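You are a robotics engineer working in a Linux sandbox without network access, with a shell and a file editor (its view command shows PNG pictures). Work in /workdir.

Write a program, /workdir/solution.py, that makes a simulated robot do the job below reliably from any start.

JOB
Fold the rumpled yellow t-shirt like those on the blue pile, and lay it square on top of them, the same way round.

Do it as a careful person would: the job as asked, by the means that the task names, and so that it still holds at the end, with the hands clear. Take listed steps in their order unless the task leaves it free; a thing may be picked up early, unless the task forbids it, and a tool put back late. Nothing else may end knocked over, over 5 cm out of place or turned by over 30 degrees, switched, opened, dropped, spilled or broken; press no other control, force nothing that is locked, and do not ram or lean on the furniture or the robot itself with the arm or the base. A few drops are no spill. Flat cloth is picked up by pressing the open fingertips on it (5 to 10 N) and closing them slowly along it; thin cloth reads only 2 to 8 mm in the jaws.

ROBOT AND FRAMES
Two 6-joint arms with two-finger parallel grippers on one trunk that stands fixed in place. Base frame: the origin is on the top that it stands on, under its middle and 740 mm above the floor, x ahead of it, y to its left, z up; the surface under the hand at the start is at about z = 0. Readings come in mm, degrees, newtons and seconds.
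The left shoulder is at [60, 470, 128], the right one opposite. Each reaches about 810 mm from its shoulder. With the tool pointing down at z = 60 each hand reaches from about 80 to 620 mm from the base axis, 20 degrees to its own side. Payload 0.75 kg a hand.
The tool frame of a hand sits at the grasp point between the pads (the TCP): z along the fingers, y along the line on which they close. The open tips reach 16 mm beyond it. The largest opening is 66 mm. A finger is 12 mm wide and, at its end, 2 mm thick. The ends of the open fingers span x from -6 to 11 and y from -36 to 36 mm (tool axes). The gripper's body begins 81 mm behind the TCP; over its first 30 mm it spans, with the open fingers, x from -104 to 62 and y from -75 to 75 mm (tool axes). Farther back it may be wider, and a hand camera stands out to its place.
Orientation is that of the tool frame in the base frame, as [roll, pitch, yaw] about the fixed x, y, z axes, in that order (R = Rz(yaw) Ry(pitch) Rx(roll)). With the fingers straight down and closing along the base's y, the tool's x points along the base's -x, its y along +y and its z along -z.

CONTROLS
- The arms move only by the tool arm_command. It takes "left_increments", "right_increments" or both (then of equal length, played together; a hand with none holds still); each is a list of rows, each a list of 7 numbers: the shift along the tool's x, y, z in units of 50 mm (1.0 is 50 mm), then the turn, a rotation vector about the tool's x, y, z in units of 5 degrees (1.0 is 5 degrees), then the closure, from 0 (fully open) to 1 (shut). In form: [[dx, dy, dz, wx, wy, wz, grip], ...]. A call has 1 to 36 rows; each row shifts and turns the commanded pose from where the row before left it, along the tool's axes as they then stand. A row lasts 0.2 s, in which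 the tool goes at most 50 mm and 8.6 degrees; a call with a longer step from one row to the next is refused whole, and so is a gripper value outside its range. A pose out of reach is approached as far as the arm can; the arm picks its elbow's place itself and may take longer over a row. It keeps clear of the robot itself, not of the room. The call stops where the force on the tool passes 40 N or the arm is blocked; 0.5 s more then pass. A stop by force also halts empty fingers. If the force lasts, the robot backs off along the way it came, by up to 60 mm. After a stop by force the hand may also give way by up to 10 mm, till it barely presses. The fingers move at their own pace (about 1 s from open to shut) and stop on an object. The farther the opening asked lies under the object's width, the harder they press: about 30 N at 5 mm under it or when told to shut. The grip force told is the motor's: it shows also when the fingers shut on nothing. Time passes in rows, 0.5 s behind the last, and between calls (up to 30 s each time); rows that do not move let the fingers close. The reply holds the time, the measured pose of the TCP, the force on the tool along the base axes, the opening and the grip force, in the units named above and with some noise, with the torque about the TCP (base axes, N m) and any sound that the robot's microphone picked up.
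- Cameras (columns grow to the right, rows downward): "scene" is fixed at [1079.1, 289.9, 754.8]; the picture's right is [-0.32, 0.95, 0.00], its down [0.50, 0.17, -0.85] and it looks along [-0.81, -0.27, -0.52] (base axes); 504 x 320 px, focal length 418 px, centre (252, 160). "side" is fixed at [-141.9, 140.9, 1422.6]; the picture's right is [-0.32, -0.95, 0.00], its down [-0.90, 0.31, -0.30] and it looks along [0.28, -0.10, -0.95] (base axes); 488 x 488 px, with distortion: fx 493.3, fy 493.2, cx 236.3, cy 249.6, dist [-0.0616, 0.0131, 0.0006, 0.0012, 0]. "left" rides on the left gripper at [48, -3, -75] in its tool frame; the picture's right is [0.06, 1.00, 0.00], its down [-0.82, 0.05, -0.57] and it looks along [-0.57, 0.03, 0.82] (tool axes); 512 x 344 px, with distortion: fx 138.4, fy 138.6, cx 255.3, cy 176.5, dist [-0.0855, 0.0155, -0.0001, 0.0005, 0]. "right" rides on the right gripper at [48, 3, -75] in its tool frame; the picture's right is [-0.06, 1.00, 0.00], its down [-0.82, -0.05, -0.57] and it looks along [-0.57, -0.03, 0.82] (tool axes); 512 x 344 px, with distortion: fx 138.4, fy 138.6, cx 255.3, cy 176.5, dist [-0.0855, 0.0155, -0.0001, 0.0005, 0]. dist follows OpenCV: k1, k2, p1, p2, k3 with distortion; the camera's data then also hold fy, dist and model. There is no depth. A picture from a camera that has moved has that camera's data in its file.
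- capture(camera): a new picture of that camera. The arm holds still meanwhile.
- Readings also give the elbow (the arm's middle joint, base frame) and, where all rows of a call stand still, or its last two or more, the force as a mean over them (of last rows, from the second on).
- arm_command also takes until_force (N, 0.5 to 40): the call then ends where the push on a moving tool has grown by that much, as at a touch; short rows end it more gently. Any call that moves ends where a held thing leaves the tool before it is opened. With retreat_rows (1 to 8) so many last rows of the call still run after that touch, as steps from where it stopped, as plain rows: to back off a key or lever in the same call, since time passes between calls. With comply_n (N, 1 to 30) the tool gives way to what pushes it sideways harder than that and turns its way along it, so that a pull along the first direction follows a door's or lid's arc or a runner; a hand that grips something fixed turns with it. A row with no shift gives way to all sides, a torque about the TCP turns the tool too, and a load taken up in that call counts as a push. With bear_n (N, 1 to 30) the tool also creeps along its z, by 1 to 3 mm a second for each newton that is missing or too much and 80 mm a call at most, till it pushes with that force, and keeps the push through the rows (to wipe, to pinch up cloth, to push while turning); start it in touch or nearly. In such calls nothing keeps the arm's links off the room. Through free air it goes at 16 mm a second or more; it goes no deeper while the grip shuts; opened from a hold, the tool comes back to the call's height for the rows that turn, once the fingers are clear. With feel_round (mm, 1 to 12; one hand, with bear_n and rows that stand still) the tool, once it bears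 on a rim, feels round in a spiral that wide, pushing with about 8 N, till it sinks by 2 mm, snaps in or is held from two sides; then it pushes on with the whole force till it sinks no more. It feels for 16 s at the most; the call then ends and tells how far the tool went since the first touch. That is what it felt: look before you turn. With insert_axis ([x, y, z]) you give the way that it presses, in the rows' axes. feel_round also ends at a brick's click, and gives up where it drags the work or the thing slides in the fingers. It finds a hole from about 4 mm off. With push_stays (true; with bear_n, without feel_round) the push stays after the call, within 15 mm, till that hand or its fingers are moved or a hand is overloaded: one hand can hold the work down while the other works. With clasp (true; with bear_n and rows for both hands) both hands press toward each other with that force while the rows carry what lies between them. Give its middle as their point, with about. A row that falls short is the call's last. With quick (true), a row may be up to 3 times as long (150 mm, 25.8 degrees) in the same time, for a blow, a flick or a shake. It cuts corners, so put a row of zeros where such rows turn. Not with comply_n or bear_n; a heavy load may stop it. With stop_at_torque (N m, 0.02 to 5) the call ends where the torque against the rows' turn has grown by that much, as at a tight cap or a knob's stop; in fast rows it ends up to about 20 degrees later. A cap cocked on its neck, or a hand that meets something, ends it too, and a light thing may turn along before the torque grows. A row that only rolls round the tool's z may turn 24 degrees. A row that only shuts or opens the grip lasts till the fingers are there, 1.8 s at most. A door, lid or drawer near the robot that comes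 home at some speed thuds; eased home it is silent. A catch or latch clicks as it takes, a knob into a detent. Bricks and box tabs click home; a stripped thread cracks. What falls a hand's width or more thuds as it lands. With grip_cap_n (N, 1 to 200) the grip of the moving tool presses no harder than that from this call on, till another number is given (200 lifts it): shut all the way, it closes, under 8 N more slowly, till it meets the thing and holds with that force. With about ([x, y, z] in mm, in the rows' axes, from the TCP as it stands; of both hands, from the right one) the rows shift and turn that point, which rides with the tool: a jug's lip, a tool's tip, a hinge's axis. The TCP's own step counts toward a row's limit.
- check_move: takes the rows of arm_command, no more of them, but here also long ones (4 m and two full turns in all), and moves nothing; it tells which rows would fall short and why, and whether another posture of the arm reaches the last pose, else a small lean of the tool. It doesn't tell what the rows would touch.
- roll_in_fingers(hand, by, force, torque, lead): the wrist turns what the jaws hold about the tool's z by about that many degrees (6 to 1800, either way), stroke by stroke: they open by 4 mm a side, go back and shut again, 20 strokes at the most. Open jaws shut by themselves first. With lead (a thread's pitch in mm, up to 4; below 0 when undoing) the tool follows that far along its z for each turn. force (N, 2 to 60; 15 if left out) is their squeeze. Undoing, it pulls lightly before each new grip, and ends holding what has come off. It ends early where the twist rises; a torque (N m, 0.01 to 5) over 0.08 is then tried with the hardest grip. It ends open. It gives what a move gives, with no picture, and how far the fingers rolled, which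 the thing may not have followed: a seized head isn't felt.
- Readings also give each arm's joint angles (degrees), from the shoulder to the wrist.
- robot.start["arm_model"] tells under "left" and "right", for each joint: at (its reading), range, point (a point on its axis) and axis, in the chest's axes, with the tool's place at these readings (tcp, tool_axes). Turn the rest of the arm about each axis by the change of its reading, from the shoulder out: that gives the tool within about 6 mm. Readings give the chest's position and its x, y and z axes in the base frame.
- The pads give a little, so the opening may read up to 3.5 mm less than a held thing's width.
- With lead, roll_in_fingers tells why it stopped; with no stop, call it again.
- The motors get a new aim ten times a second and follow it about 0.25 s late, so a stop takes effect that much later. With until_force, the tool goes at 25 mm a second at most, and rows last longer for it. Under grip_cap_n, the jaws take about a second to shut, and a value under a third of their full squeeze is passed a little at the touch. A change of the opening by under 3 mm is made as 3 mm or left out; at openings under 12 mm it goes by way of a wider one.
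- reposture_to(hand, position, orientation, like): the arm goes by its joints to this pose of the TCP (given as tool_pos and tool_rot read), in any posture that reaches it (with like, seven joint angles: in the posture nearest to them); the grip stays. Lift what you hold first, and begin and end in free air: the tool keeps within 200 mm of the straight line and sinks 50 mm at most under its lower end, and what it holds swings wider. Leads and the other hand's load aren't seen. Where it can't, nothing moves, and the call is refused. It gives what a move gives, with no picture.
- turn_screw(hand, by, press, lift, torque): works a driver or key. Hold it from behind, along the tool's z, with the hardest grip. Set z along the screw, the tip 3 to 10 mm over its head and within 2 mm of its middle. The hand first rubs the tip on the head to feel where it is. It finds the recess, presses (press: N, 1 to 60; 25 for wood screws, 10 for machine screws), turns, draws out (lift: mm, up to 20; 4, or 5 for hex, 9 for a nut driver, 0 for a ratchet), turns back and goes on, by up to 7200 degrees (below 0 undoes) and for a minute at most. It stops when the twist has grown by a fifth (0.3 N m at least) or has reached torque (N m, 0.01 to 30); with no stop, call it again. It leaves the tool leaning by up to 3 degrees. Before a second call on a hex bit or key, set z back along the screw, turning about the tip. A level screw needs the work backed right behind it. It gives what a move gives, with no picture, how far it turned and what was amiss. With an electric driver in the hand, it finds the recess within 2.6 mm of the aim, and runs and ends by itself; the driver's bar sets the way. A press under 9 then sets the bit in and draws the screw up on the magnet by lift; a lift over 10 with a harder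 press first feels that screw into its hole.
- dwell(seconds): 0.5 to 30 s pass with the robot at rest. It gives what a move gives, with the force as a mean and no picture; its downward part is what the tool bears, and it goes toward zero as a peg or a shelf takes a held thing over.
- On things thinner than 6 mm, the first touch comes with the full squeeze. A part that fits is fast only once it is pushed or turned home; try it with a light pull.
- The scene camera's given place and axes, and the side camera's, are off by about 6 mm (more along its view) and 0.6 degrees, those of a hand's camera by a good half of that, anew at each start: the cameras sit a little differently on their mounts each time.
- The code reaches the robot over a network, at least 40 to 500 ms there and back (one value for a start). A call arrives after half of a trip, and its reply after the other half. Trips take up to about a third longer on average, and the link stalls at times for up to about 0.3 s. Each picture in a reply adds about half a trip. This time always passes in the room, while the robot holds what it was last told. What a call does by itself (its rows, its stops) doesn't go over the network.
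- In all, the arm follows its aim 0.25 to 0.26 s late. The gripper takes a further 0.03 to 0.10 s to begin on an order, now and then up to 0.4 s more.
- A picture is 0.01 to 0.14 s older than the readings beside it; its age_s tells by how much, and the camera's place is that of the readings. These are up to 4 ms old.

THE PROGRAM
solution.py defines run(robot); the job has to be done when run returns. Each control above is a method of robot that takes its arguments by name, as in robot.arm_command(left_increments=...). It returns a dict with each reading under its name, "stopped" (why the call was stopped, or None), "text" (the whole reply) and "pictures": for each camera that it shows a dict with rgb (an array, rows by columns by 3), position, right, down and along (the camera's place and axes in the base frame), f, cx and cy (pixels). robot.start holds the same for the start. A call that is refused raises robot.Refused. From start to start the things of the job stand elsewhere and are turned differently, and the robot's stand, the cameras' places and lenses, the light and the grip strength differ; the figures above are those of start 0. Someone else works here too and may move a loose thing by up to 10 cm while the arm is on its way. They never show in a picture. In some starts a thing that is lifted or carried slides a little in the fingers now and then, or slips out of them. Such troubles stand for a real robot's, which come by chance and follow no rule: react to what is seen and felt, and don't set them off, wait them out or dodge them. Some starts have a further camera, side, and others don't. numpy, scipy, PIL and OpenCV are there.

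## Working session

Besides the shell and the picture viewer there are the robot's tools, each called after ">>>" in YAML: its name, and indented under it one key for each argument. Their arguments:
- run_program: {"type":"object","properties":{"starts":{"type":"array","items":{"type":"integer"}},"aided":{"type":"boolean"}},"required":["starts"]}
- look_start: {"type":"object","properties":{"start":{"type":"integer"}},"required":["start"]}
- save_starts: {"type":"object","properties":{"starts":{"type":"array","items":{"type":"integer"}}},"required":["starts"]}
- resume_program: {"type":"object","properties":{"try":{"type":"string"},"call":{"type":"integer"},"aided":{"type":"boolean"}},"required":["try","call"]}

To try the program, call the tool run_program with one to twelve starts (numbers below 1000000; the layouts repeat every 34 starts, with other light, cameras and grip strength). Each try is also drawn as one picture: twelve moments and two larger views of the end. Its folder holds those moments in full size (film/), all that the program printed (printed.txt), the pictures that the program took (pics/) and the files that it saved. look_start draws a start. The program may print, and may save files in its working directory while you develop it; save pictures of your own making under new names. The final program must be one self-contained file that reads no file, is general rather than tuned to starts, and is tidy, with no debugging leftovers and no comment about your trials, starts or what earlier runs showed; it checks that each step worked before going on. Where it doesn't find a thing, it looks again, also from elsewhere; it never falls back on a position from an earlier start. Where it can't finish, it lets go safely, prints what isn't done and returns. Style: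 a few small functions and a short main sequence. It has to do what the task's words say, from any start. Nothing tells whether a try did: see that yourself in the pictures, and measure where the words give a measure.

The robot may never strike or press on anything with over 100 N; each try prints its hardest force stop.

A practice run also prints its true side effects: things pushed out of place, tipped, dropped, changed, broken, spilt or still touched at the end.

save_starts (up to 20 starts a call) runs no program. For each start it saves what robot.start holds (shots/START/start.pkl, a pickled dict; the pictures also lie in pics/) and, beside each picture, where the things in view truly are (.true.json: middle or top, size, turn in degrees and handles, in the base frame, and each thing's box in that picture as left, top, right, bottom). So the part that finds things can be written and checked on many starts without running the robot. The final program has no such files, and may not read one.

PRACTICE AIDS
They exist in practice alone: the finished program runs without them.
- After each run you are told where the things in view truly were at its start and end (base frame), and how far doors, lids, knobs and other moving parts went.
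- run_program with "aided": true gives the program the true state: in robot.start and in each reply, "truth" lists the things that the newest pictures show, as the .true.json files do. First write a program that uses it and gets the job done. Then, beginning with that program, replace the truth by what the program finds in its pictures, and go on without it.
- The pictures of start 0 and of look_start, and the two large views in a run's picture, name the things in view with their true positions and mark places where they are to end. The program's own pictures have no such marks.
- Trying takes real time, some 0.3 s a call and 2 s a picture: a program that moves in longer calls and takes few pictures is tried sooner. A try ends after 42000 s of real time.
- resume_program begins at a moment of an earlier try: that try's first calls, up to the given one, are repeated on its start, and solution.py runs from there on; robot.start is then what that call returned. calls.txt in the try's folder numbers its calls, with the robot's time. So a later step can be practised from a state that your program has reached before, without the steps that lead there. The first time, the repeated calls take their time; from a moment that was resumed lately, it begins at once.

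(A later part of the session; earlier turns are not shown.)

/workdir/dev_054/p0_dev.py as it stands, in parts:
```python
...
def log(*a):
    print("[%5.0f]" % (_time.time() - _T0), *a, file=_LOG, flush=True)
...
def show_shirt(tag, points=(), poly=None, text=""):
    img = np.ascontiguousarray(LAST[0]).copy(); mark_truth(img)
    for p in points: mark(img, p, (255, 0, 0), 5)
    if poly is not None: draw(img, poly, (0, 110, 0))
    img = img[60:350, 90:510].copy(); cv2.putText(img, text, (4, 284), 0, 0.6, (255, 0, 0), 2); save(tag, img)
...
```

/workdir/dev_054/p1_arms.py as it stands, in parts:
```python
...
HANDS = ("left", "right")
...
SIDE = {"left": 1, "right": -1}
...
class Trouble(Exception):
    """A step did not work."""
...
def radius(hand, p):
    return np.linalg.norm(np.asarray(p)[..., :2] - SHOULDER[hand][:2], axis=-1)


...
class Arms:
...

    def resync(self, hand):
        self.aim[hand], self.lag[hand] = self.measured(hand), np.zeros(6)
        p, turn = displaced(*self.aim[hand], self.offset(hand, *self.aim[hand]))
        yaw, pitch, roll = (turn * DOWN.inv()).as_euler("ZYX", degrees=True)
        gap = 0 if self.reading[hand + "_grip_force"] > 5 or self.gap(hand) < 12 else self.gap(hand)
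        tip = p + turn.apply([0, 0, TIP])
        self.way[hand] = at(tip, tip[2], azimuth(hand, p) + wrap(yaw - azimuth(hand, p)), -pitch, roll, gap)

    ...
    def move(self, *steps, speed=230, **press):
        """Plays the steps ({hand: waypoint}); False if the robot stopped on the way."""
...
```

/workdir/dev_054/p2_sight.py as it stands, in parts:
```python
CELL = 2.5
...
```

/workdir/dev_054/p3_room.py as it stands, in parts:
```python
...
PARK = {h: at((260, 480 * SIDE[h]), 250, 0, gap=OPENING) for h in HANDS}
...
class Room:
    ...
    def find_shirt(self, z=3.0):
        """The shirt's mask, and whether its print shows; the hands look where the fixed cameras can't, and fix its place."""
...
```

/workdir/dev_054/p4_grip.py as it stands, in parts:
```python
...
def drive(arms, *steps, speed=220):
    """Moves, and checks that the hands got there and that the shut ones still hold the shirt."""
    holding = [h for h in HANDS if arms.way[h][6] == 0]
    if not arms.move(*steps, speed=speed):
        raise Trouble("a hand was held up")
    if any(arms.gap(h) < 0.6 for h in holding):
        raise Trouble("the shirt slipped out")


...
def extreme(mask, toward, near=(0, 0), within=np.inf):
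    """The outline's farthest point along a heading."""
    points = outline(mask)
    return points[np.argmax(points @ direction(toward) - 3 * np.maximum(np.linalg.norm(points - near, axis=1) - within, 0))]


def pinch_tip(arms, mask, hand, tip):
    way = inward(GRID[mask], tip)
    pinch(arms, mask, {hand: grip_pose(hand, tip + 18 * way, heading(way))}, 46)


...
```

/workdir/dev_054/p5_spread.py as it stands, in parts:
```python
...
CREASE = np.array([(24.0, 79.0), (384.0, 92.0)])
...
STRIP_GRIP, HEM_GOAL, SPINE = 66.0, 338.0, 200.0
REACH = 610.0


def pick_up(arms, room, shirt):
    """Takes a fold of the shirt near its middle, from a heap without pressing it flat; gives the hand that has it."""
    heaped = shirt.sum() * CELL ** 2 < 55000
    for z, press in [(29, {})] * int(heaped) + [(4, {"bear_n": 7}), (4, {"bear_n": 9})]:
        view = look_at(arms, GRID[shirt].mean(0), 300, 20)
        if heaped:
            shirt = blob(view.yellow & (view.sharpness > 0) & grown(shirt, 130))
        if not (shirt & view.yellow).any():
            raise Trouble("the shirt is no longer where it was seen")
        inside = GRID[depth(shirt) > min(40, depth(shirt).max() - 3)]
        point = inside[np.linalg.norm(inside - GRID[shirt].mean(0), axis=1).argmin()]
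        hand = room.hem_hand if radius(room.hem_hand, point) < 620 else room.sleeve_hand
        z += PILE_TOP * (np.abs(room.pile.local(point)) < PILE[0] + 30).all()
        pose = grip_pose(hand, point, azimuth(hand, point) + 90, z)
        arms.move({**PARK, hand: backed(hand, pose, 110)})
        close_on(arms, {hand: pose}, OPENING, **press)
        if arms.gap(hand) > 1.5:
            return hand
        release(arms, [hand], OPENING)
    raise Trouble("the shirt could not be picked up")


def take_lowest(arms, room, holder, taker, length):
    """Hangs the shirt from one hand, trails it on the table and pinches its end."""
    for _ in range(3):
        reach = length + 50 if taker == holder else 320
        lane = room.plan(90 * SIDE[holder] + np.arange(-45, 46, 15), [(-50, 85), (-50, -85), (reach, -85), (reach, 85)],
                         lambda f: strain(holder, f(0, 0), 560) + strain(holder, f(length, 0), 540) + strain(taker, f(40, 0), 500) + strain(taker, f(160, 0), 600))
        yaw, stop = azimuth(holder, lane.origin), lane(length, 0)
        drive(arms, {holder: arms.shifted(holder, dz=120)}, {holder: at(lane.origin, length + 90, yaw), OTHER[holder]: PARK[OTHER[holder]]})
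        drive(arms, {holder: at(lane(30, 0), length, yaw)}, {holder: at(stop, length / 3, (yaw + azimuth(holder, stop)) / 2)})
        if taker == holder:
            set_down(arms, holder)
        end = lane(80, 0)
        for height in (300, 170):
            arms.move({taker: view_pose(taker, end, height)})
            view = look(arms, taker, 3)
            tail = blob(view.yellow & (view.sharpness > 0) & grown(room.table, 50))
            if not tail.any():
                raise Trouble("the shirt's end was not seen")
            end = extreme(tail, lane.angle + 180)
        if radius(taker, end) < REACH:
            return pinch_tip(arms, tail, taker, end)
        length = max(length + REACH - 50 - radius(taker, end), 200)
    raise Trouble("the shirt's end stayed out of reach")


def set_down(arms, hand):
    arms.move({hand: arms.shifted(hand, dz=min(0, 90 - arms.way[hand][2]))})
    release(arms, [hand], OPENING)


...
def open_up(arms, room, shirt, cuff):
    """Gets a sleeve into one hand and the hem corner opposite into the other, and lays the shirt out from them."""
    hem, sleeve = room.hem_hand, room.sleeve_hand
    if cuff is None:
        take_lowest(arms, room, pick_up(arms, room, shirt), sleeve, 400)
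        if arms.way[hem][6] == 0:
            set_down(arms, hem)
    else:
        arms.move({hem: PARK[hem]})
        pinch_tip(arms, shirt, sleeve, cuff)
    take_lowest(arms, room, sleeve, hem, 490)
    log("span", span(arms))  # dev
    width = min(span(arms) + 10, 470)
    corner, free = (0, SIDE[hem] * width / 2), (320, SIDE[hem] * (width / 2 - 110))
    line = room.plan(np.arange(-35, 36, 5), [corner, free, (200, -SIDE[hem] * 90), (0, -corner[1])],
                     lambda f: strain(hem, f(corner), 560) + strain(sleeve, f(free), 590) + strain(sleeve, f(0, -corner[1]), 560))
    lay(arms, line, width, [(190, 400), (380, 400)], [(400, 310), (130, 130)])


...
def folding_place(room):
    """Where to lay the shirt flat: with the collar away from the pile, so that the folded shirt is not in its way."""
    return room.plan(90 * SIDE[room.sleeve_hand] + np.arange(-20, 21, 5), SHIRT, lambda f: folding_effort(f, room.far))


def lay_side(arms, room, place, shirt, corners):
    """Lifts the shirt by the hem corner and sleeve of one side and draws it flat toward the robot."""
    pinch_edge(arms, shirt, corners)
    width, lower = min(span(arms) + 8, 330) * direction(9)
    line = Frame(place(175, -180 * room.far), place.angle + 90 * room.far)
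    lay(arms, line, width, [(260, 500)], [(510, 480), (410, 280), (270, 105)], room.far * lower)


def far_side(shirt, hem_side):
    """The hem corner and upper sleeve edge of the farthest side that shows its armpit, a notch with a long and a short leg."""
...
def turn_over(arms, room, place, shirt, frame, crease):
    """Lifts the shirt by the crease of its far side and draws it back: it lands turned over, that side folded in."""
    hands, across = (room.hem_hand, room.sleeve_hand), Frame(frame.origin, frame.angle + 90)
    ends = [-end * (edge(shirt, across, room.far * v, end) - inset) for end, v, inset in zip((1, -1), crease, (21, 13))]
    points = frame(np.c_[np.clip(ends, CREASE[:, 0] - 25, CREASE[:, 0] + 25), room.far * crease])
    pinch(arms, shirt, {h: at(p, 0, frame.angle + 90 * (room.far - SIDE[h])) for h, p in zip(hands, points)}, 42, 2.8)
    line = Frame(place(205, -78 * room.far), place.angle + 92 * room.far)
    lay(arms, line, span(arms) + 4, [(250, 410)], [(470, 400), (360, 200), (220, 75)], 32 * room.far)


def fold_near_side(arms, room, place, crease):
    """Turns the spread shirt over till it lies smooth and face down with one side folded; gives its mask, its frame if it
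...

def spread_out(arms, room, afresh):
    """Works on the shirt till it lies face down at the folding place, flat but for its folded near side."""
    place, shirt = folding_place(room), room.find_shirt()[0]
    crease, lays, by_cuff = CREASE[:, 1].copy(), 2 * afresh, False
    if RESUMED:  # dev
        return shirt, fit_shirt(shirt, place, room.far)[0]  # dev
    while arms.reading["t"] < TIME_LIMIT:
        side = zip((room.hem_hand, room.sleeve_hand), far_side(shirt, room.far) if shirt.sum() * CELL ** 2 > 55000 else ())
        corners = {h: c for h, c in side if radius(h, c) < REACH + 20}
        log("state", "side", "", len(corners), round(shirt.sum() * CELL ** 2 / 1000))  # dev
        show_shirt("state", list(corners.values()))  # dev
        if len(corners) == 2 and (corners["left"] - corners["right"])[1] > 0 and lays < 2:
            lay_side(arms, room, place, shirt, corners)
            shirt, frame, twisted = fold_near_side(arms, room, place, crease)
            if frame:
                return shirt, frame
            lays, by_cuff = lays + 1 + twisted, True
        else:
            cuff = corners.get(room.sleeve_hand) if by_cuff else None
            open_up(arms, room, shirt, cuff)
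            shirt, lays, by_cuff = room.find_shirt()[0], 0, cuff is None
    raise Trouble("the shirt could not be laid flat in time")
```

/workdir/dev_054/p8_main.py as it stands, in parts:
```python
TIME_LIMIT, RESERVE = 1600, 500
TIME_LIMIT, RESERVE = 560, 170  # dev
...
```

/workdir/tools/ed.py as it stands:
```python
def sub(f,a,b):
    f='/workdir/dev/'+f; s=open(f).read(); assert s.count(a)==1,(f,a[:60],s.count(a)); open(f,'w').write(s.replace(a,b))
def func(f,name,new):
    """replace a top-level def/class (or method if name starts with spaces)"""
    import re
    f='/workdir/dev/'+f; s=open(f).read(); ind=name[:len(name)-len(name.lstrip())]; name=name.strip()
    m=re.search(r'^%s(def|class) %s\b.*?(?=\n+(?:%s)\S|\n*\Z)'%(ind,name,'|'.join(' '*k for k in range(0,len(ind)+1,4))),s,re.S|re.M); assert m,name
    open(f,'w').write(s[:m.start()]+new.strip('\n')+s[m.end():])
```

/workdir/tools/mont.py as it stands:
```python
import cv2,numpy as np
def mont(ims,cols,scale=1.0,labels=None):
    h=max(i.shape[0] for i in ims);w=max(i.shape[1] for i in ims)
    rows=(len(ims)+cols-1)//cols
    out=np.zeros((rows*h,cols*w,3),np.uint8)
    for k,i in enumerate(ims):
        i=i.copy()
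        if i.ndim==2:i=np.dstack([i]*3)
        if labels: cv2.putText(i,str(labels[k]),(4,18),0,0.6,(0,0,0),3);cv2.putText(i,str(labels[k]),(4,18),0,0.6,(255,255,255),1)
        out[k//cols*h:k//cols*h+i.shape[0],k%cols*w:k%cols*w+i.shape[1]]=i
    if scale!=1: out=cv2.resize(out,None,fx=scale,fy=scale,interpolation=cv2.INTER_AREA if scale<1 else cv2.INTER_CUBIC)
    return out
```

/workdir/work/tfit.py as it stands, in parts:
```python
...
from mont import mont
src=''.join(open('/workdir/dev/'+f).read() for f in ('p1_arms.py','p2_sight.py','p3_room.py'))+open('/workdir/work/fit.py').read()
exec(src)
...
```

View /workdir/view/a.png

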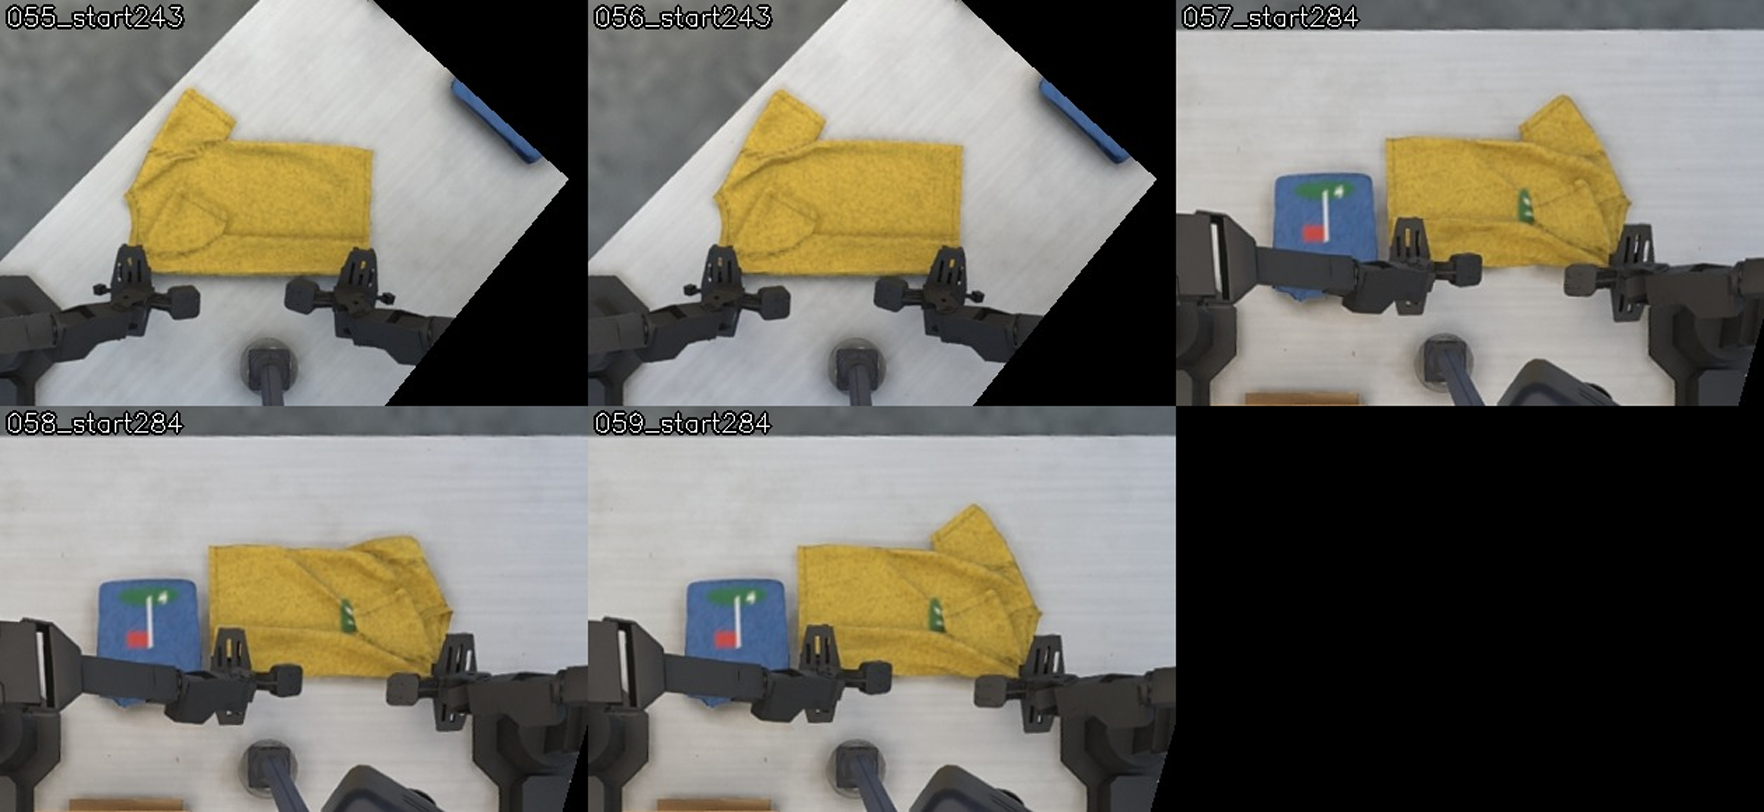

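```bash
cd /workdir && cat dev/p6_fold.py dev/p7_stack.py
```

```text
def fold_side(arms, room, shirt, frame):
    """Folds the far side in, by its hem corner and the tip of its sleeve, and strokes their edges down."""
    hands, far = (room.hem_hand, room.sleeve_hand), room.far
    tip = frame.local(side_corners(shirt, frame, far)[0][1])[0]
    grips = [(u, edge(shirt, frame, u, far) - 7) for u in (20, np.clip(tip, 310, 350) - 12)]
    creases = [v + (v - edge(shirt, frame, u, -far)) / 2 for u, v in HALF_WIDTH]
    pinch(arms, shirt, {h: grip_pose(h, frame(u, far * v), frame.angle + 90) for h, (u, v) in zip(hands, grips)}, 36)
    travels = {h: frame(stretch, -2 * far * (v - gathered - crease)) - frame.origin
               for h, (_, v), crease, stretch, gathered in zip(hands, grips, creases, (-4, 14), (16, 12))}
    start = dict(arms.way)

    def over(share, rise, beyond=0, gap=0):
        return {h: at(start[h][:2] + share * travel + beyond * unit(travel), max(20 + 0.4 * beyond, rise * np.linalg.norm(travel)), start[h][3], gap=gap)
                for h, travel in travels.items()}

    drive(arms, *(over(*p) for p in ((0.1, 0.2), (0.27, 0.35), (0.5, 0.43), (0.73, 0.35), (0.9, 0.2), (1, 0))), speed=200)
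    arms.move(over(1, 0, gap=24), over(1, 0, 35, 24), speed=100)
    release(arms, HANDS, 24)


def folded_shirt(arms, near, z):
    """The mask, frame and size of the folded shirt near a frame, seen from above."""
    middle = near.origin
    for _ in range(3):
        view = look_at(arms, middle, 290, z)
        mask = blob(view.yellow & (view.sharpness > 0) & (distance(middle) < 300))
        if not mask.any():
            break
        frame, size = box(mask, near.angle)
        LAST[:] = [rgb_of(view), mask]; VIEW[:] = [view]  # dev
        if np.linalg.norm(frame.origin - middle) < 35:
            return mask, frame, size, GRID[view.red & mask]
        middle = frame.origin
    raise Trouble("the folded shirt was not found")


def fold_hem(arms, room, angle):
    """Folds the strip in two, carrying the hem by its corners to the shoulders; gives where it then lies."""
    strip = room.find_shirt(6)[0]
    middle, size = box(strip, angle)
    show_shirt("strip", [], middle(CORNERS * size / 2), "%d x %d" % tuple(size))  # dev
    log("strip", size.round(), middle.origin.round(), middle.angle)  # dev
    if not (370 < size[0] < 450 and 150 < size[1] < 225):
        raise Trouble("the sides did not stay folded")
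    frame = Frame(middle(-size[0] / 2, 0), middle.angle)
    corners = [frame(12, s * (edge(strip, frame, 24, s) - 7)) for s in (1, -1)]
    centre = (edge(strip, frame, HEM_GOAL, 1) - edge(strip, frame, HEM_GOAL, -1)) / 2
    goals = [frame(HEM_GOAL, centre + s * np.linalg.norm(corners[0] - corners[1]) / 2) for s in (1, -1)]
    hands = share_out((*corners, 640), (*goals, 710))
    toward = {h: frame.angle - 90 * s for h, s in zip(hands, (1, -1))}
    pinch(arms, strip, {h: leaning(grip_pose(h, c, frame.angle + 90), toward[h], 6) for h, c in zip(hands, corners)}, 40, 1.8)
    start, travels = dict(arms.way), dict(zip(hands, np.subtract(goals, corners)))
    drive(arms, *({h: leaning(at(start[h][:2] + share * travels[h], z, start[h][3]), toward[h], 10) for h in HANDS}
                  for share, z in ((0.07, 55), (0.27, 112), (0.5, 125), (0.73, 110), (0.92, 70), (1, 42))), speed=200)
    release(arms, HANDS, 36)
    _, packet, size, _ = folded_shirt(arms, Frame(frame(size[0] - 112, 0), frame.angle), 16)
    show_laid("packet", VIEW[0], packet)  # dev
    log("packet", size.round(), packet.origin.round(), packet.angle)  # dev
    if not (190 < size[0] < 228 and 165 < size[1] < 196):
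        raise Trouble("the shirt did not come out the size of those on the pile")
    return packet


def push_path(pile, goal, angle=None):
    """The pile's frames, heading as it is pushed, along two gentle arcs that take it nearest to a goal, and to an angle if given."""
    path = [Frame(pile.origin, pile.angle + 90 * round(heading(pile.local(goal)) / 90))]
    ahead, left = path[0].local(goal)
    weight, turn = (0, 0) if angle is None else (100, np.radians(wrap(angle - pile.angle)))
    half, count = np.hypot(ahead, np.clip(left, -ahead / 3, ahead / 3)) / 2, int(ahead / 120) + 1
    turns = np.linalg.lstsq([(1.5 * half, 0.5 * half), (weight, weight), (45, -45)], (left, weight * turn, 0), rcond=None)[0]
    for step in np.repeat(np.degrees(np.clip(turns, -half / 420, half / 420)) / count, count):
        path.append(Frame(path[-1](half / count * direction(step / 2)), path[-1].angle + step))
    return path


def push_pile(arms, pile, path, lean):
    """One push, with two fingertips against the lowest shirt, which turns as they do."""
    hand = min(HANDS, key=lambda h: radius(h, pile.origin) + radius(h, path[-1].origin))
    ahead = azimuth(hand, (pile.origin + path[-1].origin) / 2)
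    yaw = ahead + wrap(path[0].angle - ahead, 180) - path[0].angle
    rim = np.abs(direction(path[0].angle - pile.angle)) @ PILE[0] + 10

    def behind(frame, back, z):
        return {hand: leaning(at(frame(-rim - back, 0), z, yaw + frame.angle, gap=OPENING), frame.angle, lean)}

    drive(arms, {**PARK, **behind(path[0], 40, 200)}, behind(path[0], 40, 115))
    if arms.move(behind(path[0], 40, 45), behind(path[0], 30, 10), speed=70) and arms.measured(hand)[0][2] < 42:
        arms.move(*(behind(frame, 0, 10) for frame in path), speed=90)
    back = -30 * path[-1].axes[0]
    arms.move({hand: arms.shifted(hand, *back, 12)}, {hand: arms.shifted(hand, *back, 125)}, speed=120)


def slide_pile(arms, room, lean, *goal):
    """Slides the pile to a goal, pushing from one side only, with a look on the way if that is long."""
    way = push_path(room.pile, *goal)[-1].angle
    for _ in range(4):
        path = push_path(room.pile, *goal)
        if np.linalg.norm(path[-1].origin - path[0].origin) < 22 or abs(wrap(path[0].angle - way)) > 65:
            break
        path = path[:len(path) // 2 + 1] if len(path) > 5 else path
        log("push to", path[-1].origin.round(), round(room.pile.angle + path[-1].angle - path[0].angle))  # dev
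        push_pile(arms, room.pile, path, lean)
        room.find_pile(path[-1].origin, room.pile.angle + 0.7 * (path[-1].angle - path[0].angle))


def laying_place(room, packet):
    """A place, clear of the folded shirt, to which one push takes the pile and at which both hands can lay that on it."""
    on_table = depth(room.table)

    def cost(goal):
        first, *_, last = push_path(room.pile, goal)
        place = Frame(last.origin, room.pile.angle + last.angle - first.angle)
        corners = place(PILE)
        tight = np.r_[130 - np.linalg.norm(np.vstack([corners, last(260, 0)]), axis=1),
                      *(45 - (np.abs(a.local(b(PILE))) - PILE[0]).max(1) for a, b in ((packet, place), (place, packet))),
                      45 - ndimage.map_coordinates(on_table, to_cell(corners).T[::-1], order=0)]
        effort = min(strains(*((place(u, 66), place(u, -66), limit) for u, limit in ((-90, 630), (150, 600)))))
        return effort + 9 * (np.maximum(tight, 0) ** 2).sum() + (last.angle - first.angle) ** 2 + 3 * np.linalg.norm(goal - last.origin)

    return min(GRID[150:250:8, 180:380:8].reshape(-1, 2), key=cost)


def hand_error(arms, room, hand, yaw):
    """How far from its noted place this hand, turned so, finds the flag printed on the pile."""
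    flag = room.pile(FLAG)
    for _ in range(3):
        pose = at(flag, PILE_TOP, yaw)
        drive(arms, {**PARK, hand: backed(hand, pose, 150, 18)}, {hand: backed(hand, pose, 70, 18)})
        view = look(arms, hand, PILE_TOP)
        seen = GRID[opened(view.red, 3) & (view.sharpness > 0) & (distance(flag) < 75)]
        if len(seen) < 40:
            break
        flag = seen.mean(0)
        log("flag", hand, (flag - room.pile(FLAG)).round(), len(seen))  # dev
        if np.linalg.norm(flag - pose[:2]) < 15:
            return flag - room.pile(FLAG) - 6 * direction(azimuth(hand, flag))
    raise Trouble("the pile is not where it was seen")


def fold_grips(room, mask, frame, size, inset):
    """Poses that straddle the fold at both ends, such that each hand can turn on to the pile."""
    turn, poses = wrap(room.pile.angle + 180 - frame.angle), {}
    for hand, side in zip(share_out((room.pile(0, -82), room.pile(0, 82), 600)), (1, -1)):
        across = side * (edge(mask, frame, 28 - size[0] / 2, side) - 36)
        point = frame(inset - edge(mask, Frame(frame.origin, frame.angle + 90), across, 1), across)
        ahead = azimuth(hand, point) + wrap(frame.angle + 90 - azimuth(hand, point), 180)
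        yaw = min(ahead + np.array([-180, 0, 180]), key=lambda y: max(abs(y - azimuth(hand, point)), abs(y + turn - azimuth(hand, room.pile.origin))))
        poses[hand] = leaning(leaning(at(point, 9, yaw), frame.angle - 90 * side, 26), frame.angle, 15)
    return poses


def straddle(arms, mask, poses):
    """Grips the fold; whether both hands have all its layers."""
    poses = sight(arms, mask, poses, 14)
    drive(arms, {h: backed(h, poses[h], 40, gap=48) for h in HANDS}, {**{h: backed(h, poses[h], 0, gap=48) for h in HANDS}, "speed": 70})
    arms.move({**{h: arms.shifted(h) for h in HANDS}, "rows": 3}, bear_n=8)
    arms.move({**{h: arms.shifted(h, dz=-5, gap=0) for h in HANDS}, "rows": 3}, {"rows": 2})
    log("straddled", {h: arms.gap(h) for h in HANDS})  # dev
    return min(arms.gap(h) for h in HANDS) > 4.5


def lay_on_pile(arms, room, packet, size, grips, errors):
    """Lifts the folded shirt by its fold and lays it on the pile, turned over so that the collar shows; strokes the fold down.

    It goes in short moves, because each corrects the hands' lag, and the shirt hangs flat only from level hands.
    """
    turn, start = wrap(room.pile.angle + 180 - packet.angle), dict(arms.way)

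    def held(point, z, share, lean=0, gap=0):
        frame, poses = Frame(point, packet.angle + share * turn), {}
        for h in HANDS:
            across = packet.local(grips[h][:2])[1]
            place = frame(0, 1.06 * across) + (1 - share) * (start[h] - grips[h])[:2] + share * errors[h]
            pose = leaning(at(place, z, grips[h][3] + share * turn, gap=gap), frame.angle - 90 * np.sign(across), 26)
            poses[h] = leaning(pose, room.pile.angle, lean)
        return poses

    end, length = 23 - size[0] / 2, size[0] - 12
    lifted, over = packet(92 - size[0] / 2, 0), room.pile(end + length + 40, 0)
    rise = [held(packet(u - size[0] / 2, 0), z, 0) for u, z in ((32, 80), (60, 130), (92, 180), (92, 220), (92, 250), (92, 280))]
    across = [held(lifted + share * (over - lifted), 280, share) for share in np.linspace(0, 1, 7)[1:]]
    path = length * np.array([(1.2, 1.1), (1.19, 0.98), (1.17, 0.85), (1.1, 0.74), (0.85, 0.66), (0.6, 0.55), (0.22, 0.28), (0, 0.1)])
    steps = rise + across + [held(room.pile(end + u, 0), PILE_TOP + z, 1, max(35 - 0.2 * u, 0)) for u, z in path]
    for first, second in zip(steps[::2], steps[1::2]):
        drive(arms, first, second, speed=160)
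        if P["snaps"]: hang_snap(arms)  # dev
    stroke = ((0, 19, 35), (-20, 29, 26), (-45, 39, 15), (-40, 130, 5))
    arms.move(*(held(room.pile(end + u, 0), PILE_TOP + z, 1, lean, 36) for u, z, lean in stroke), speed=110)


def carry_to_pile(arms, room, packet):
    errors = None
    for inset in (12, 16, 20):
        mask, packet, size, _ = folded_shirt(arms, packet, 16)
        if not (180 < size[0] < 250 and 150 < size[1] < 220):
            raise Trouble("the shirt did not stay folded")
        grips, turn = fold_grips(room, mask, packet, size, inset), wrap(room.pile.angle + 180 - packet.angle)
        errors = errors or {h: hand_error(arms, room, h, grips[h][3] + turn) for h in (room.sleeve_hand, room.hem_hand)}
        if straddle(arms, mask, grips):
            return lay_on_pile(arms, room, packet, size, grips, errors)
        release(arms, HANDS)
    raise Trouble("the folded shirt could not be gripped")


def check_laid(arms, room):
    """The shirt has to lie on the pile with its print where theirs is and its edges near theirs."""
    mask, _, _, flag = folded_shirt(arms, room.pile, PILE_TOP + 17)
    points = room.pile.local(outline(mask))
    beyond = np.array([points.max(0), -points.min(0)]) - PILE[0]
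    filled = mask.sum() * CELL ** 2 / np.ptp(points, axis=0).prod()
    show_laid("laid", VIEW[0], room.pile)  # dev
    log("laid", beyond.T.round().tolist(), room.pile.local(flag.mean(0)).round() if len(flag) else None, round(filled * 100), TRUTH)  # dev
    centred = len(flag) > 40 and (np.abs(room.pile.local(flag.mean(0)) - FLAG) < (35, 20)).all()
    if not (centred and filled > 0.8 and np.abs(beyond - 2).max() < 19 and np.abs(beyond.sum(0) - 9).max() < 19):
        raise Trouble("the shirt does not lie neatly on the pile")


def stack(arms, room, packet):
    """Brings the pile within reach of both hands, lays the folded shirt on it and slides it back."""
    left_at = room.pile.origin
    if np.linalg.norm(room.find_pile(left_at, room.pile.angle).origin - left_at) > 25:
        room.home = room.pile
    try:
        slide_pile(arms, room, 8, laying_place(room, packet))
        carry_to_pile(arms, room, packet)
        check_laid(arms, room)
    except (Trouble, arms.robot.Refused):
        let_go(arms, room)
        raise
    finally:
        room.find_pile(room.pile.origin, room.pile.angle)
        slide_pile(arms, room, 35, room.home.origin, room.home.angle)
    if np.linalg.norm(room.pile.origin - room.home.origin) > 50:
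        print("The pile is not quite back in its place.")
```

```bash
cd /workdir
python - <<'E'
import sys,cv2,glob,re
sys.path.insert(0,'tools')
from mont import mont
S=[];L=[]
for d in sorted(glob.glob('runs/04[6-9]_*')+glob.glob('runs/05[0-4]_*')):
    try: lines=open(d+'/log.txt').read().split('\n')
    except: continue
    span=None
    for i,l in enumerate(lines):
        m=re.search(r'\] span ([\d.]+)',l)
        if m: span=float(m.group(1))
        m=re.search(r'state side  (\d) (\d+)',l)
        if m and span:
            n=[re.search(r'saved (\d+) state',x) for x in lines[i:i+4]]; n=[x for x in n if x]
            if n and (m.group(1)=='0' or int(m.group(2))<76):
                im=cv2.imread(d+'/d%03d_state.jpg'%int(n[0].group(1)))
                if im is not None: S.append(im[60:290,40:380]); L.append(d[5:8]+' '+d.split('start')[1]+' s%s a%s sp%d'%(m.group(1),m.group(2),span))
            span=None
print(len(S))
cv2.imwrite('view/a.png',mont(S,6,0.95,L))
E
```

```text
24
```

View /workdir/view/a.png

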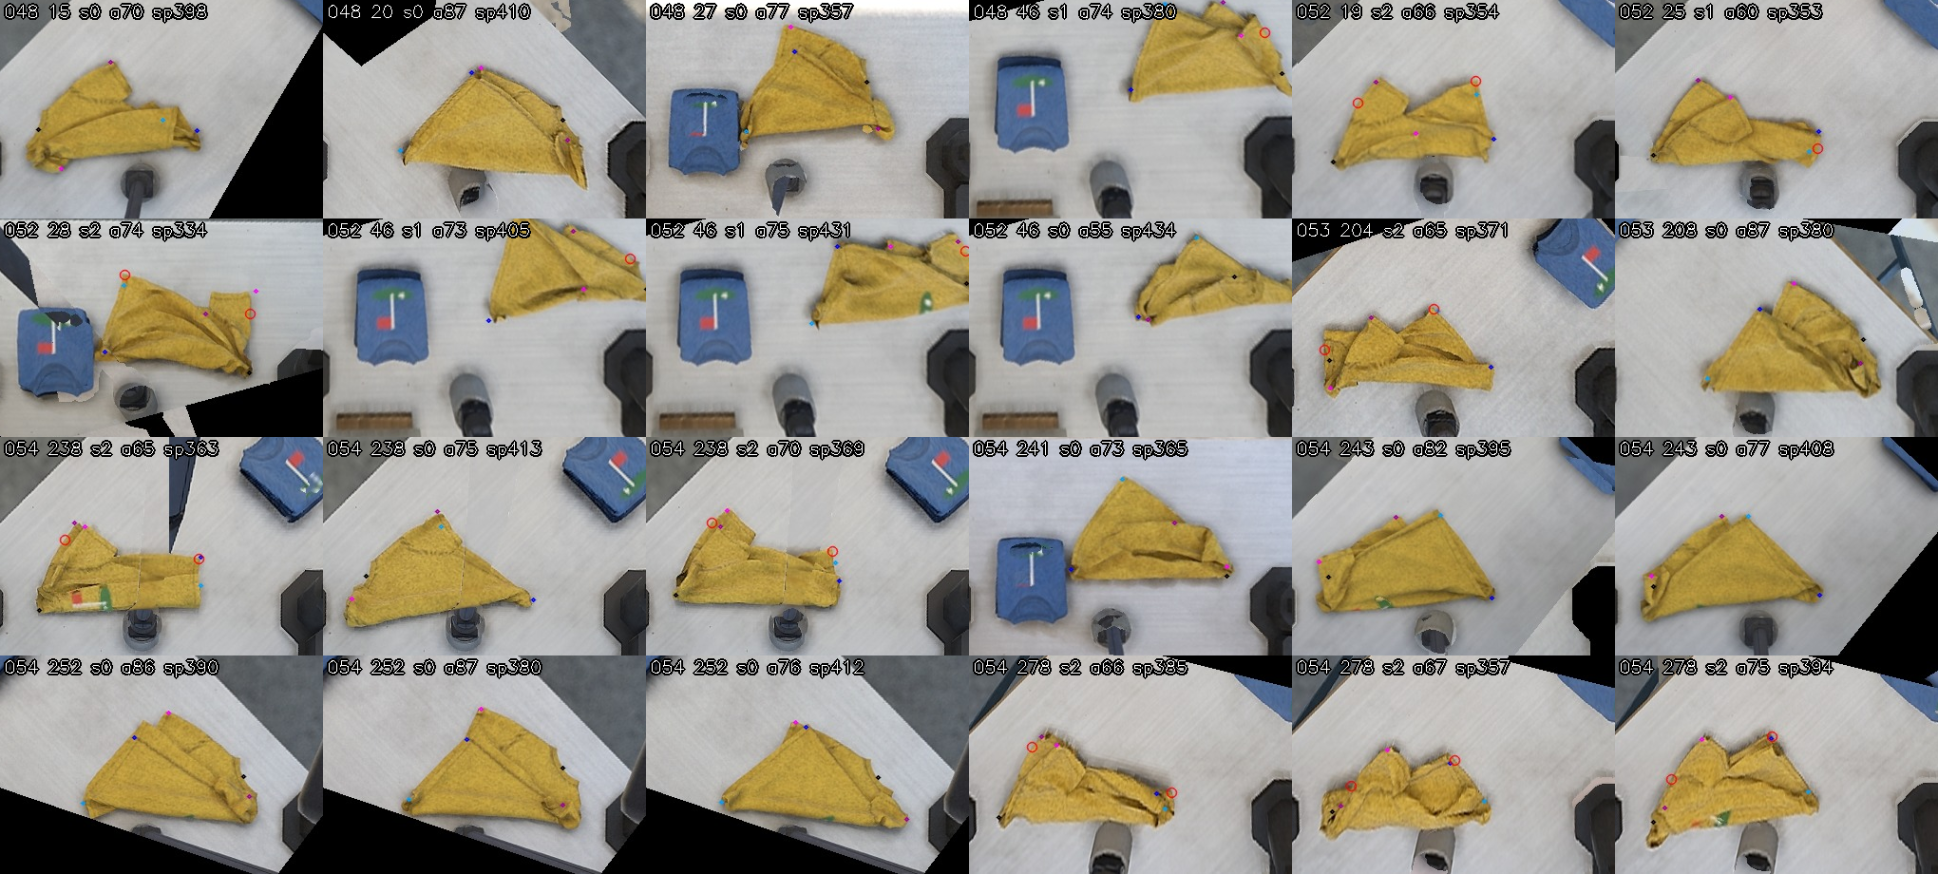

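```bash
cd /workdir && python - <<'E'
import sys
sys.path.insert(0,'tools')
from ed import sub, func
sub('p5_spread.py','[(250, 410)], [(470, 400), (360, 200), (220, 75)], 32 * room.far)','[(250, 400), (510, 375)], [(400, 325), (130, 95)], 32 * room.far)')
sub('p5_spread.py','''        if radius(taker, end) < REACH:
            return pinch_tip(arms, tail, taker, end)
''','''        if arms.holds(holder) and np.linalg.norm(end - stop) < 255:
            set_down(arms, holder)
            arms.move({holder: PARK[holder]})
        if radius(taker, end) < REACH:
            return pinch_tip(arms, tail, taker, end)
        if not arms.holds(holder):
            break
''')
sub('p5_spread.py','        if arms.way[hem][6] == 0:\n','        if arms.holds(hem):\n')
sub('p5_spread.py','''    log("span", span(arms))  # dev
''','''    if not arms.holds(sleeve):
        raise Trouble("the shirt did not fall open")
    log("span", span(arms))  # dev
''')
sub('p1_arms.py','''    def resync(self, hand):''','''    def holds(self, hand):
        """Whether the hand was last told to shut."""
        return self.way[hand][6] == 0

    def resync(self, hand):''')
sub('p4_grip.py','holding = [h for h in HANDS if arms.way[h][6] == 0]','holding = [h for h in HANDS if arms.holds(h)]')
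func('p5_spread.py','spread_out','''def spread_out(arms, room, afresh):
    """Works on the shirt till it lies face down at the folding place, flat but for its folded near side."""
    place, shirt, sleeve = folding_place(room), room.find_shirt()[0], room.sleeve_hand
    crease, lays, by_cuff = CREASE[:, 1].copy(), 2 * afresh, False
    while arms.reading["t"] < TIME_LIMIT:
        side = zip((room.hem_hand, sleeve), far_side(shirt, room.far) if area(shirt) > HEAP_AREA else ())
        corners = {h: c for h, c in side if radius(h, c) < REACH + 20}
        log("state", "side", "", len(corners), round(area(shirt) / 1000))  # dev
        show_shirt("state", list(corners.values()))  # dev
        if len(corners) == 2 and (corners["left"] - corners["right"])[1] > 0 and area(shirt) > OPEN_AREA and lays < 2:
            lay_side(arms, room, place, shirt, corners)
            shirt, frame, twisted = fold_near_side(arms, room, place, crease)
            if frame:
                return shirt, frame
            lays, by_cuff = lays + 1 + twisted, True
        else:
            cuff = corners.get(sleeve, extreme(shirt, 30 * SIDE[sleeve]))
            by_cuff = by_cuff and radius(sleeve, cuff) < REACH + 20 and area(shirt) > HEAP_AREA
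            open_up(arms, room, shirt, cuff if by_cuff else None)
            shirt, lays, by_cuff = room.find_shirt()[0], 0, not by_cuff
    raise Trouble("the shirt could not be laid flat in time")
''')
sub('p5_spread.py','REACH = 610.0\n','REACH = 610.0\nHEAP_AREA, OPEN_AREA = 55000, 74000\n')
sub('p5_spread.py','heaped = shirt.sum() * CELL ** 2 < 55000','heaped = area(shirt) < HEAP_AREA')
E
grep -n "CELL \*\* 2" dev/p[1-8]*.py | cut -c1-170; cat dev/p2_sight.py; grep -h "\] span" runs/05[2-4]_*/log.txt | awk '{printf "%d ", $NF}'
```

```text
dev/p3_room.py:63:    covered = collar is not None and (top & ~view.yellow).sum() * CELL ** 2 < 28000
dev/p3_room.py:69:    found = top.sum() * CELL ** 2 > 28000 and collar is not None
dev/p3_room.py:147:            found = shirt.sum() * CELL ** 2 > 12000
dev/p3_room.py:158:        if not self.skew.any() and shirt.sum() * CELL ** 2 > 55000:
dev/p7_stack.py:149:    filled = mask.sum() * CELL ** 2 / np.ptp(points, axis=0).prod()


CELL = 2.5
X_TOP, Y_LEFT = 800.0, 700.0
GRID = np.dstack(np.meshgrid(np.arange(X_TOP, -200, -CELL), np.arange(Y_LEFT, -700, -CELL), indexing="ij")).astype(np.float32)
LIKELY_ERRORS = np.diag(np.repeat([0.15, 3, 1, 0.15], 3))
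LIKELY_ERRORS[3, 0] = -1


class Frame:
    """A place and heading on the table: frame(u, v) lies u along the heading and v to its left."""

    def __init__(self, origin, angle=0.0):
        self.origin, self.angle = np.asarray(origin, float), angle
        self.axes = np.array([direction(angle), direction(angle + 90)])

    def __call__(self, *uv):
        return self.origin + np.squeeze(np.asarray(uv, float)) @ self.axes

    def local(self, points):
        return (points - self.origin) @ self.axes.T


def to_cell(xy):
    xy = np.asarray(xy, float)
    return np.stack([(Y_LEFT - xy[..., 1]) / CELL, (X_TOP - xy[..., 0]) / CELL], -1)


def distance(point):
    return np.linalg.norm(GRID - np.float32(point), axis=2)


def disc(reach):
    size = 2 * int(reach / CELL) + 1
    return cv2.getStructuringElement(cv2.MORPH_ELLIPSE, (size, size))


def grown(mask, by):
    return (cv2.dilate if by > 0 else cv2.erode)(mask.astype(np.uint8), disc(abs(by))) > 0


def opened(mask, by):
    return grown(grown(mask, -by), by)


def blob(mask):
    """The largest piece of a mask, without specks, cracks and holes."""
    labels = ndimage.label(opened(opened(opened(mask, 3), -8), 5))[0]
    return ndimage.binary_fill_holes(labels == 1 + np.bincount(labels.ravel(), minlength=2)[1:].argmax())


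def depth(mask):
    """Millimetres inside the mask, negative outside."""
    inner, outer = (cv2.distanceTransform(m.astype(np.uint8), cv2.DIST_L2, 5) for m in (mask, ~mask))
    return (inner - outer) * CELL


def outline(mask):
    cells = max(cv2.findContours(mask.astype(np.uint8), cv2.RETR_EXTERNAL, cv2.CHAIN_APPROX_NONE)[0], key=len)[:, 0]
    return GRID[cells[:, 1], cells[:, 0]].astype(float)


def painted(polygon):
    return cv2.fillPoly(np.zeros(GRID.shape[:2], np.uint8), [np.round(to_cell(polygon) * 4).astype(np.int32)], 1, shift=2) > 0


def project(picture, z):
    """Pixels at which a picture shows the grid at height z; far outside for cells that it can't show."""
    points = np.dstack([GRID, np.full(GRID.shape[:2], z, np.float32)])
    rays = (points - np.float32(picture["pose"][0])) @ np.float32(picture["pose"][1].as_matrix())
    ahead = np.maximum(rays[..., 2], 1e-3)
    x, y = np.clip(rays[..., 0] / ahead, -9, 9), np.clip(rays[..., 1] / ahead, -9, 9)
    k1, k2, p1, p2, k3 = np.float32(picture.get("dist", np.zeros(5)))
    r2 = x * x + y * y
    gain = np.where(r2 < 6, 1 + r2 * (k1 + r2 * (k2 + r2 * k3)), 9)
    u = picture["cx"] + picture["f"] * (x * gain + 2 * p1 * x * y + p2 * (r2 + 2 * x * x))
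    v = picture["cy"] + picture.get("fy", picture["f"]) * (y * gain + 2 * p2 * x * y + p1 * (r2 + 2 * y * y))
    return u.astype(np.float32), v.astype(np.float32)


def past_fingers(aside, row, margin=0):
    """Whether a hand's camera sees past its open fingers at these pixels."""
    return (row < 138 + 0.14 * np.abs(aside) - margin) | (np.abs(aside) < 0.3 * row - 15 - margin)


def landmarks(picture):
    """Rays to the distinct spots in a hand's picture, and their looks."""
    grey = cv2.resize(picture["rgb"].mean(2).astype(np.uint8), None, fx=2, fy=2, interpolation=cv2.INTER_CUBIC)
    rows, columns = np.indices(grey.shape) / 2
    free = np.uint8(past_fingers(columns - picture["cx"], rows, 6) & (rows < 285))
    spots, looks = cv2.SIFT_create(800, contrastThreshold=0.02).detectAndCompute(grey, free)
    if len(spots) < 2:
        return np.ones((2, 3)), np.zeros((2, 128), np.float32)
    lens = np.array([(picture["f"], 0, picture["cx"]), (0, picture.get("fy", picture["f"]), picture["cy"]), (0, 0, 1)])
    pixels = np.array([[s.pt] for s in spots]) / 2 - 0.25
    flat = cv2.undistortPointsIter(pixels, lens, np.array(picture.get("dist", np.zeros(5)), float), None, None, (3, 100, 1e-9))
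    rays = np.c_[flat[:, 0], np.ones(len(flat))]
    return picture["pose"][1].apply(rays / np.linalg.norm(rays, axis=1, keepdims=True)), looks


def calibrate(pictures):
    """The errors of an arm's joints and camera mount that make the rays to each landmark in its pictures meet; none if few do."""
    marks, errors = [landmarks(p) for p in pictures], np.zeros(12)
    pairs = [(i, j, marks[i][0][best.queryIdx], marks[j][0][best.trainIdx]) for i, j in combinations(range(len(marks)), 2)
             for best, second in cv2.BFMatcher().knnMatch(marks[i][1], marks[j][1], k=2) if best.distance < 0.7 * second.distance]
    if not pairs:
        return errors
    first, second, rays, others = map(np.array, zip(*pairs))
    cameras, effects = np.array([p["pose"][0] for p in pictures]), np.array([p["effects"] for p in pictures])

    def apart(errors):
        places, turns = displaced(cameras, Rotation.identity(), errors @ LIKELY_ERRORS @ effects)
        a, b, base = turns[first].apply(rays), turns[second].apply(others), places[second] - places[first]
        return np.degrees((np.cross(base, a) * b).sum(1) / np.linalg.norm(np.c_[np.cross(base, a), np.cross(base, b)], axis=1))

    def misfit(errors, tolerance):
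        angles = apart(errors) / tolerance
        return np.r_[np.sign(angles) * np.sqrt(np.log1p(angles ** 2)), errors]

    for tolerance in (2, 0.6, 0.25):
        errors = least_squares(misfit, errors, args=(tolerance,)).x
    log("calibrated", (errors @ LIKELY_ERRORS).round(1).tolist(), len(pairs), (np.abs(apart(errors)) < 0.2).sum())  # dev
    sound = (np.abs(apart(errors)) < 0.2).sum() > 30 + len(pairs) / 10 and np.abs(errors).max() < 6
    return errors @ LIKELY_ERRORS * sound


class View:
    """A picture laid on the plane at height z and sorted by colour."""

    def __init__(self, picture, camera, z):
        u, v = project(picture, z)
        rgb = np.ascontiguousarray(picture["rgb"])
        free = (u > 1) & (u < rgb.shape[1] - 2) & (v > 1) & (v < rgb.shape[0] - 2)
        if camera in HANDS:
            free &= past_fingers(u - picture["cx"], v) & (v < 230)
        (u_down, u_right), (v_down, v_right) = np.gradient(u), np.gradient(v)
        self.sharpness = np.abs(u_down * v_right - u_right * v_down) * grown(free, -3)
        top = cv2.remap(rgb, u, v, cv2.INTER_CUBIC).astype(np.float32) + 3
        top /= self.table_colour(top)
        self.top = top  # dev
        r, g, b = np.moveaxis(top, 2, 0)
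        self.light = top.min(2)
        tint = 1 - self.light / top.max(2)
        warmth = (np.minimum(r, g) - b) / top.max(2) * (g > 0.62 * r) * (g < 1.03 * r) * (r > 0.15)
        self.yellow = (warmth > 0.23) & grown(opened(warmth > 0.34, 3), 8)
        self.blue = (b > 1.6 * r) & (b > 1.15 * g) & (b > 0.35)
        self.red = (r > 1.7 * g) & (r > 1.5 * b) & (r > 0.45)
        self.green = (g > 1.2 * r) & (g > 1.05 * b) & (g > 0.25)
        other = ((self.light < 0.5) | (tint > 0.35)) & ~self.yellow & ~self.blue
        self.known = (self.sharpness > 0.04) & ~grown(opened(other, 8), 5)

    def table_colour(self, top):
        near = (self.sharpness > 0.04) & (distance((200, 0)) < 560)
        pale = near & (top.min(2) > 0.72 * top.max(2))
        if pale.sum() < 200:
            return np.float32(200)
        bright = top[pale][:, 1]
        weight = np.cumsum(np.minimum(self.sharpness[pale], 3)[bright.argsort()])
        level = np.sort(bright)[np.searchsorted(weight, 0.8 * weight[-1])]
        return np.median(top[pale][np.abs(bright / level - 1) < 0.1], axis=0)

    def votes(self, mask):
        """+1 where the mask is, -1 where it isn't, 0 where the picture doesn't tell."""
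        return (2 * mask.astype(np.float32) - 1) * self.known


def least_clash(votes, reference, slack):
    """The shift that makes one map of votes contradict another least, and in how many cells it then does."""
    room = int(slack / CELL)
    rows, columns = (slice(k.min(), k.max() + 1) for k in np.nonzero(votes))
    window = np.pad(reference, room)[rows.start:rows.stop + 2 * room, columns.start:columns.stop + 2 * room]
    shifts = np.dstack(np.mgrid[room:-room - 1:-1, room:-room - 1:-1]) * CELL
    clash = sum(cv2.matchTemplate(np.float32(window * s < 0), np.float32(votes[rows, columns] * s > 0), cv2.TM_CCORR) for s in (1, -1))
    best = np.unravel_index((clash + 0.04 * (shifts ** 2).sum(2)).argmin(), clash.shape)
    return shifts[best], clash[best]


def moved(image, shift):
    column, row = -np.round(np.asarray(shift)[::-1] / CELL)
    return cv2.warpAffine(np.float32(image), np.float32([[1, 0, column], [0, 1, row]]), image.shape[::-1])


def box(mask, along):
    """The middle, heading and sides of the rectangle round a mask whose length lies nearest to along."""
    points = outline(mask)
    angle = along + wrap(cv2.minAreaRect(np.float32(points))[2] - along, 90)
    low, high = np.percentile(Frame((0, 0), angle).local(points), (6, 94), axis=0)
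    return Frame(Frame((0, 0), angle)((low + high) / 2), angle), high - low + CELL
416 364 377 394 418 453 354 373 454 425 425 353 354 334 440 426 405 431 394 434 415 359 371 342 363 326 431 380 397 419 396 445 347 408 388 381 434 418 412 419 363 413 420 369 365 382 422 419 353 395 408 426 436 409 436 390 380 412 444 440 363 397 440 386 445 385 357 394 385 428 359 417 350 
```

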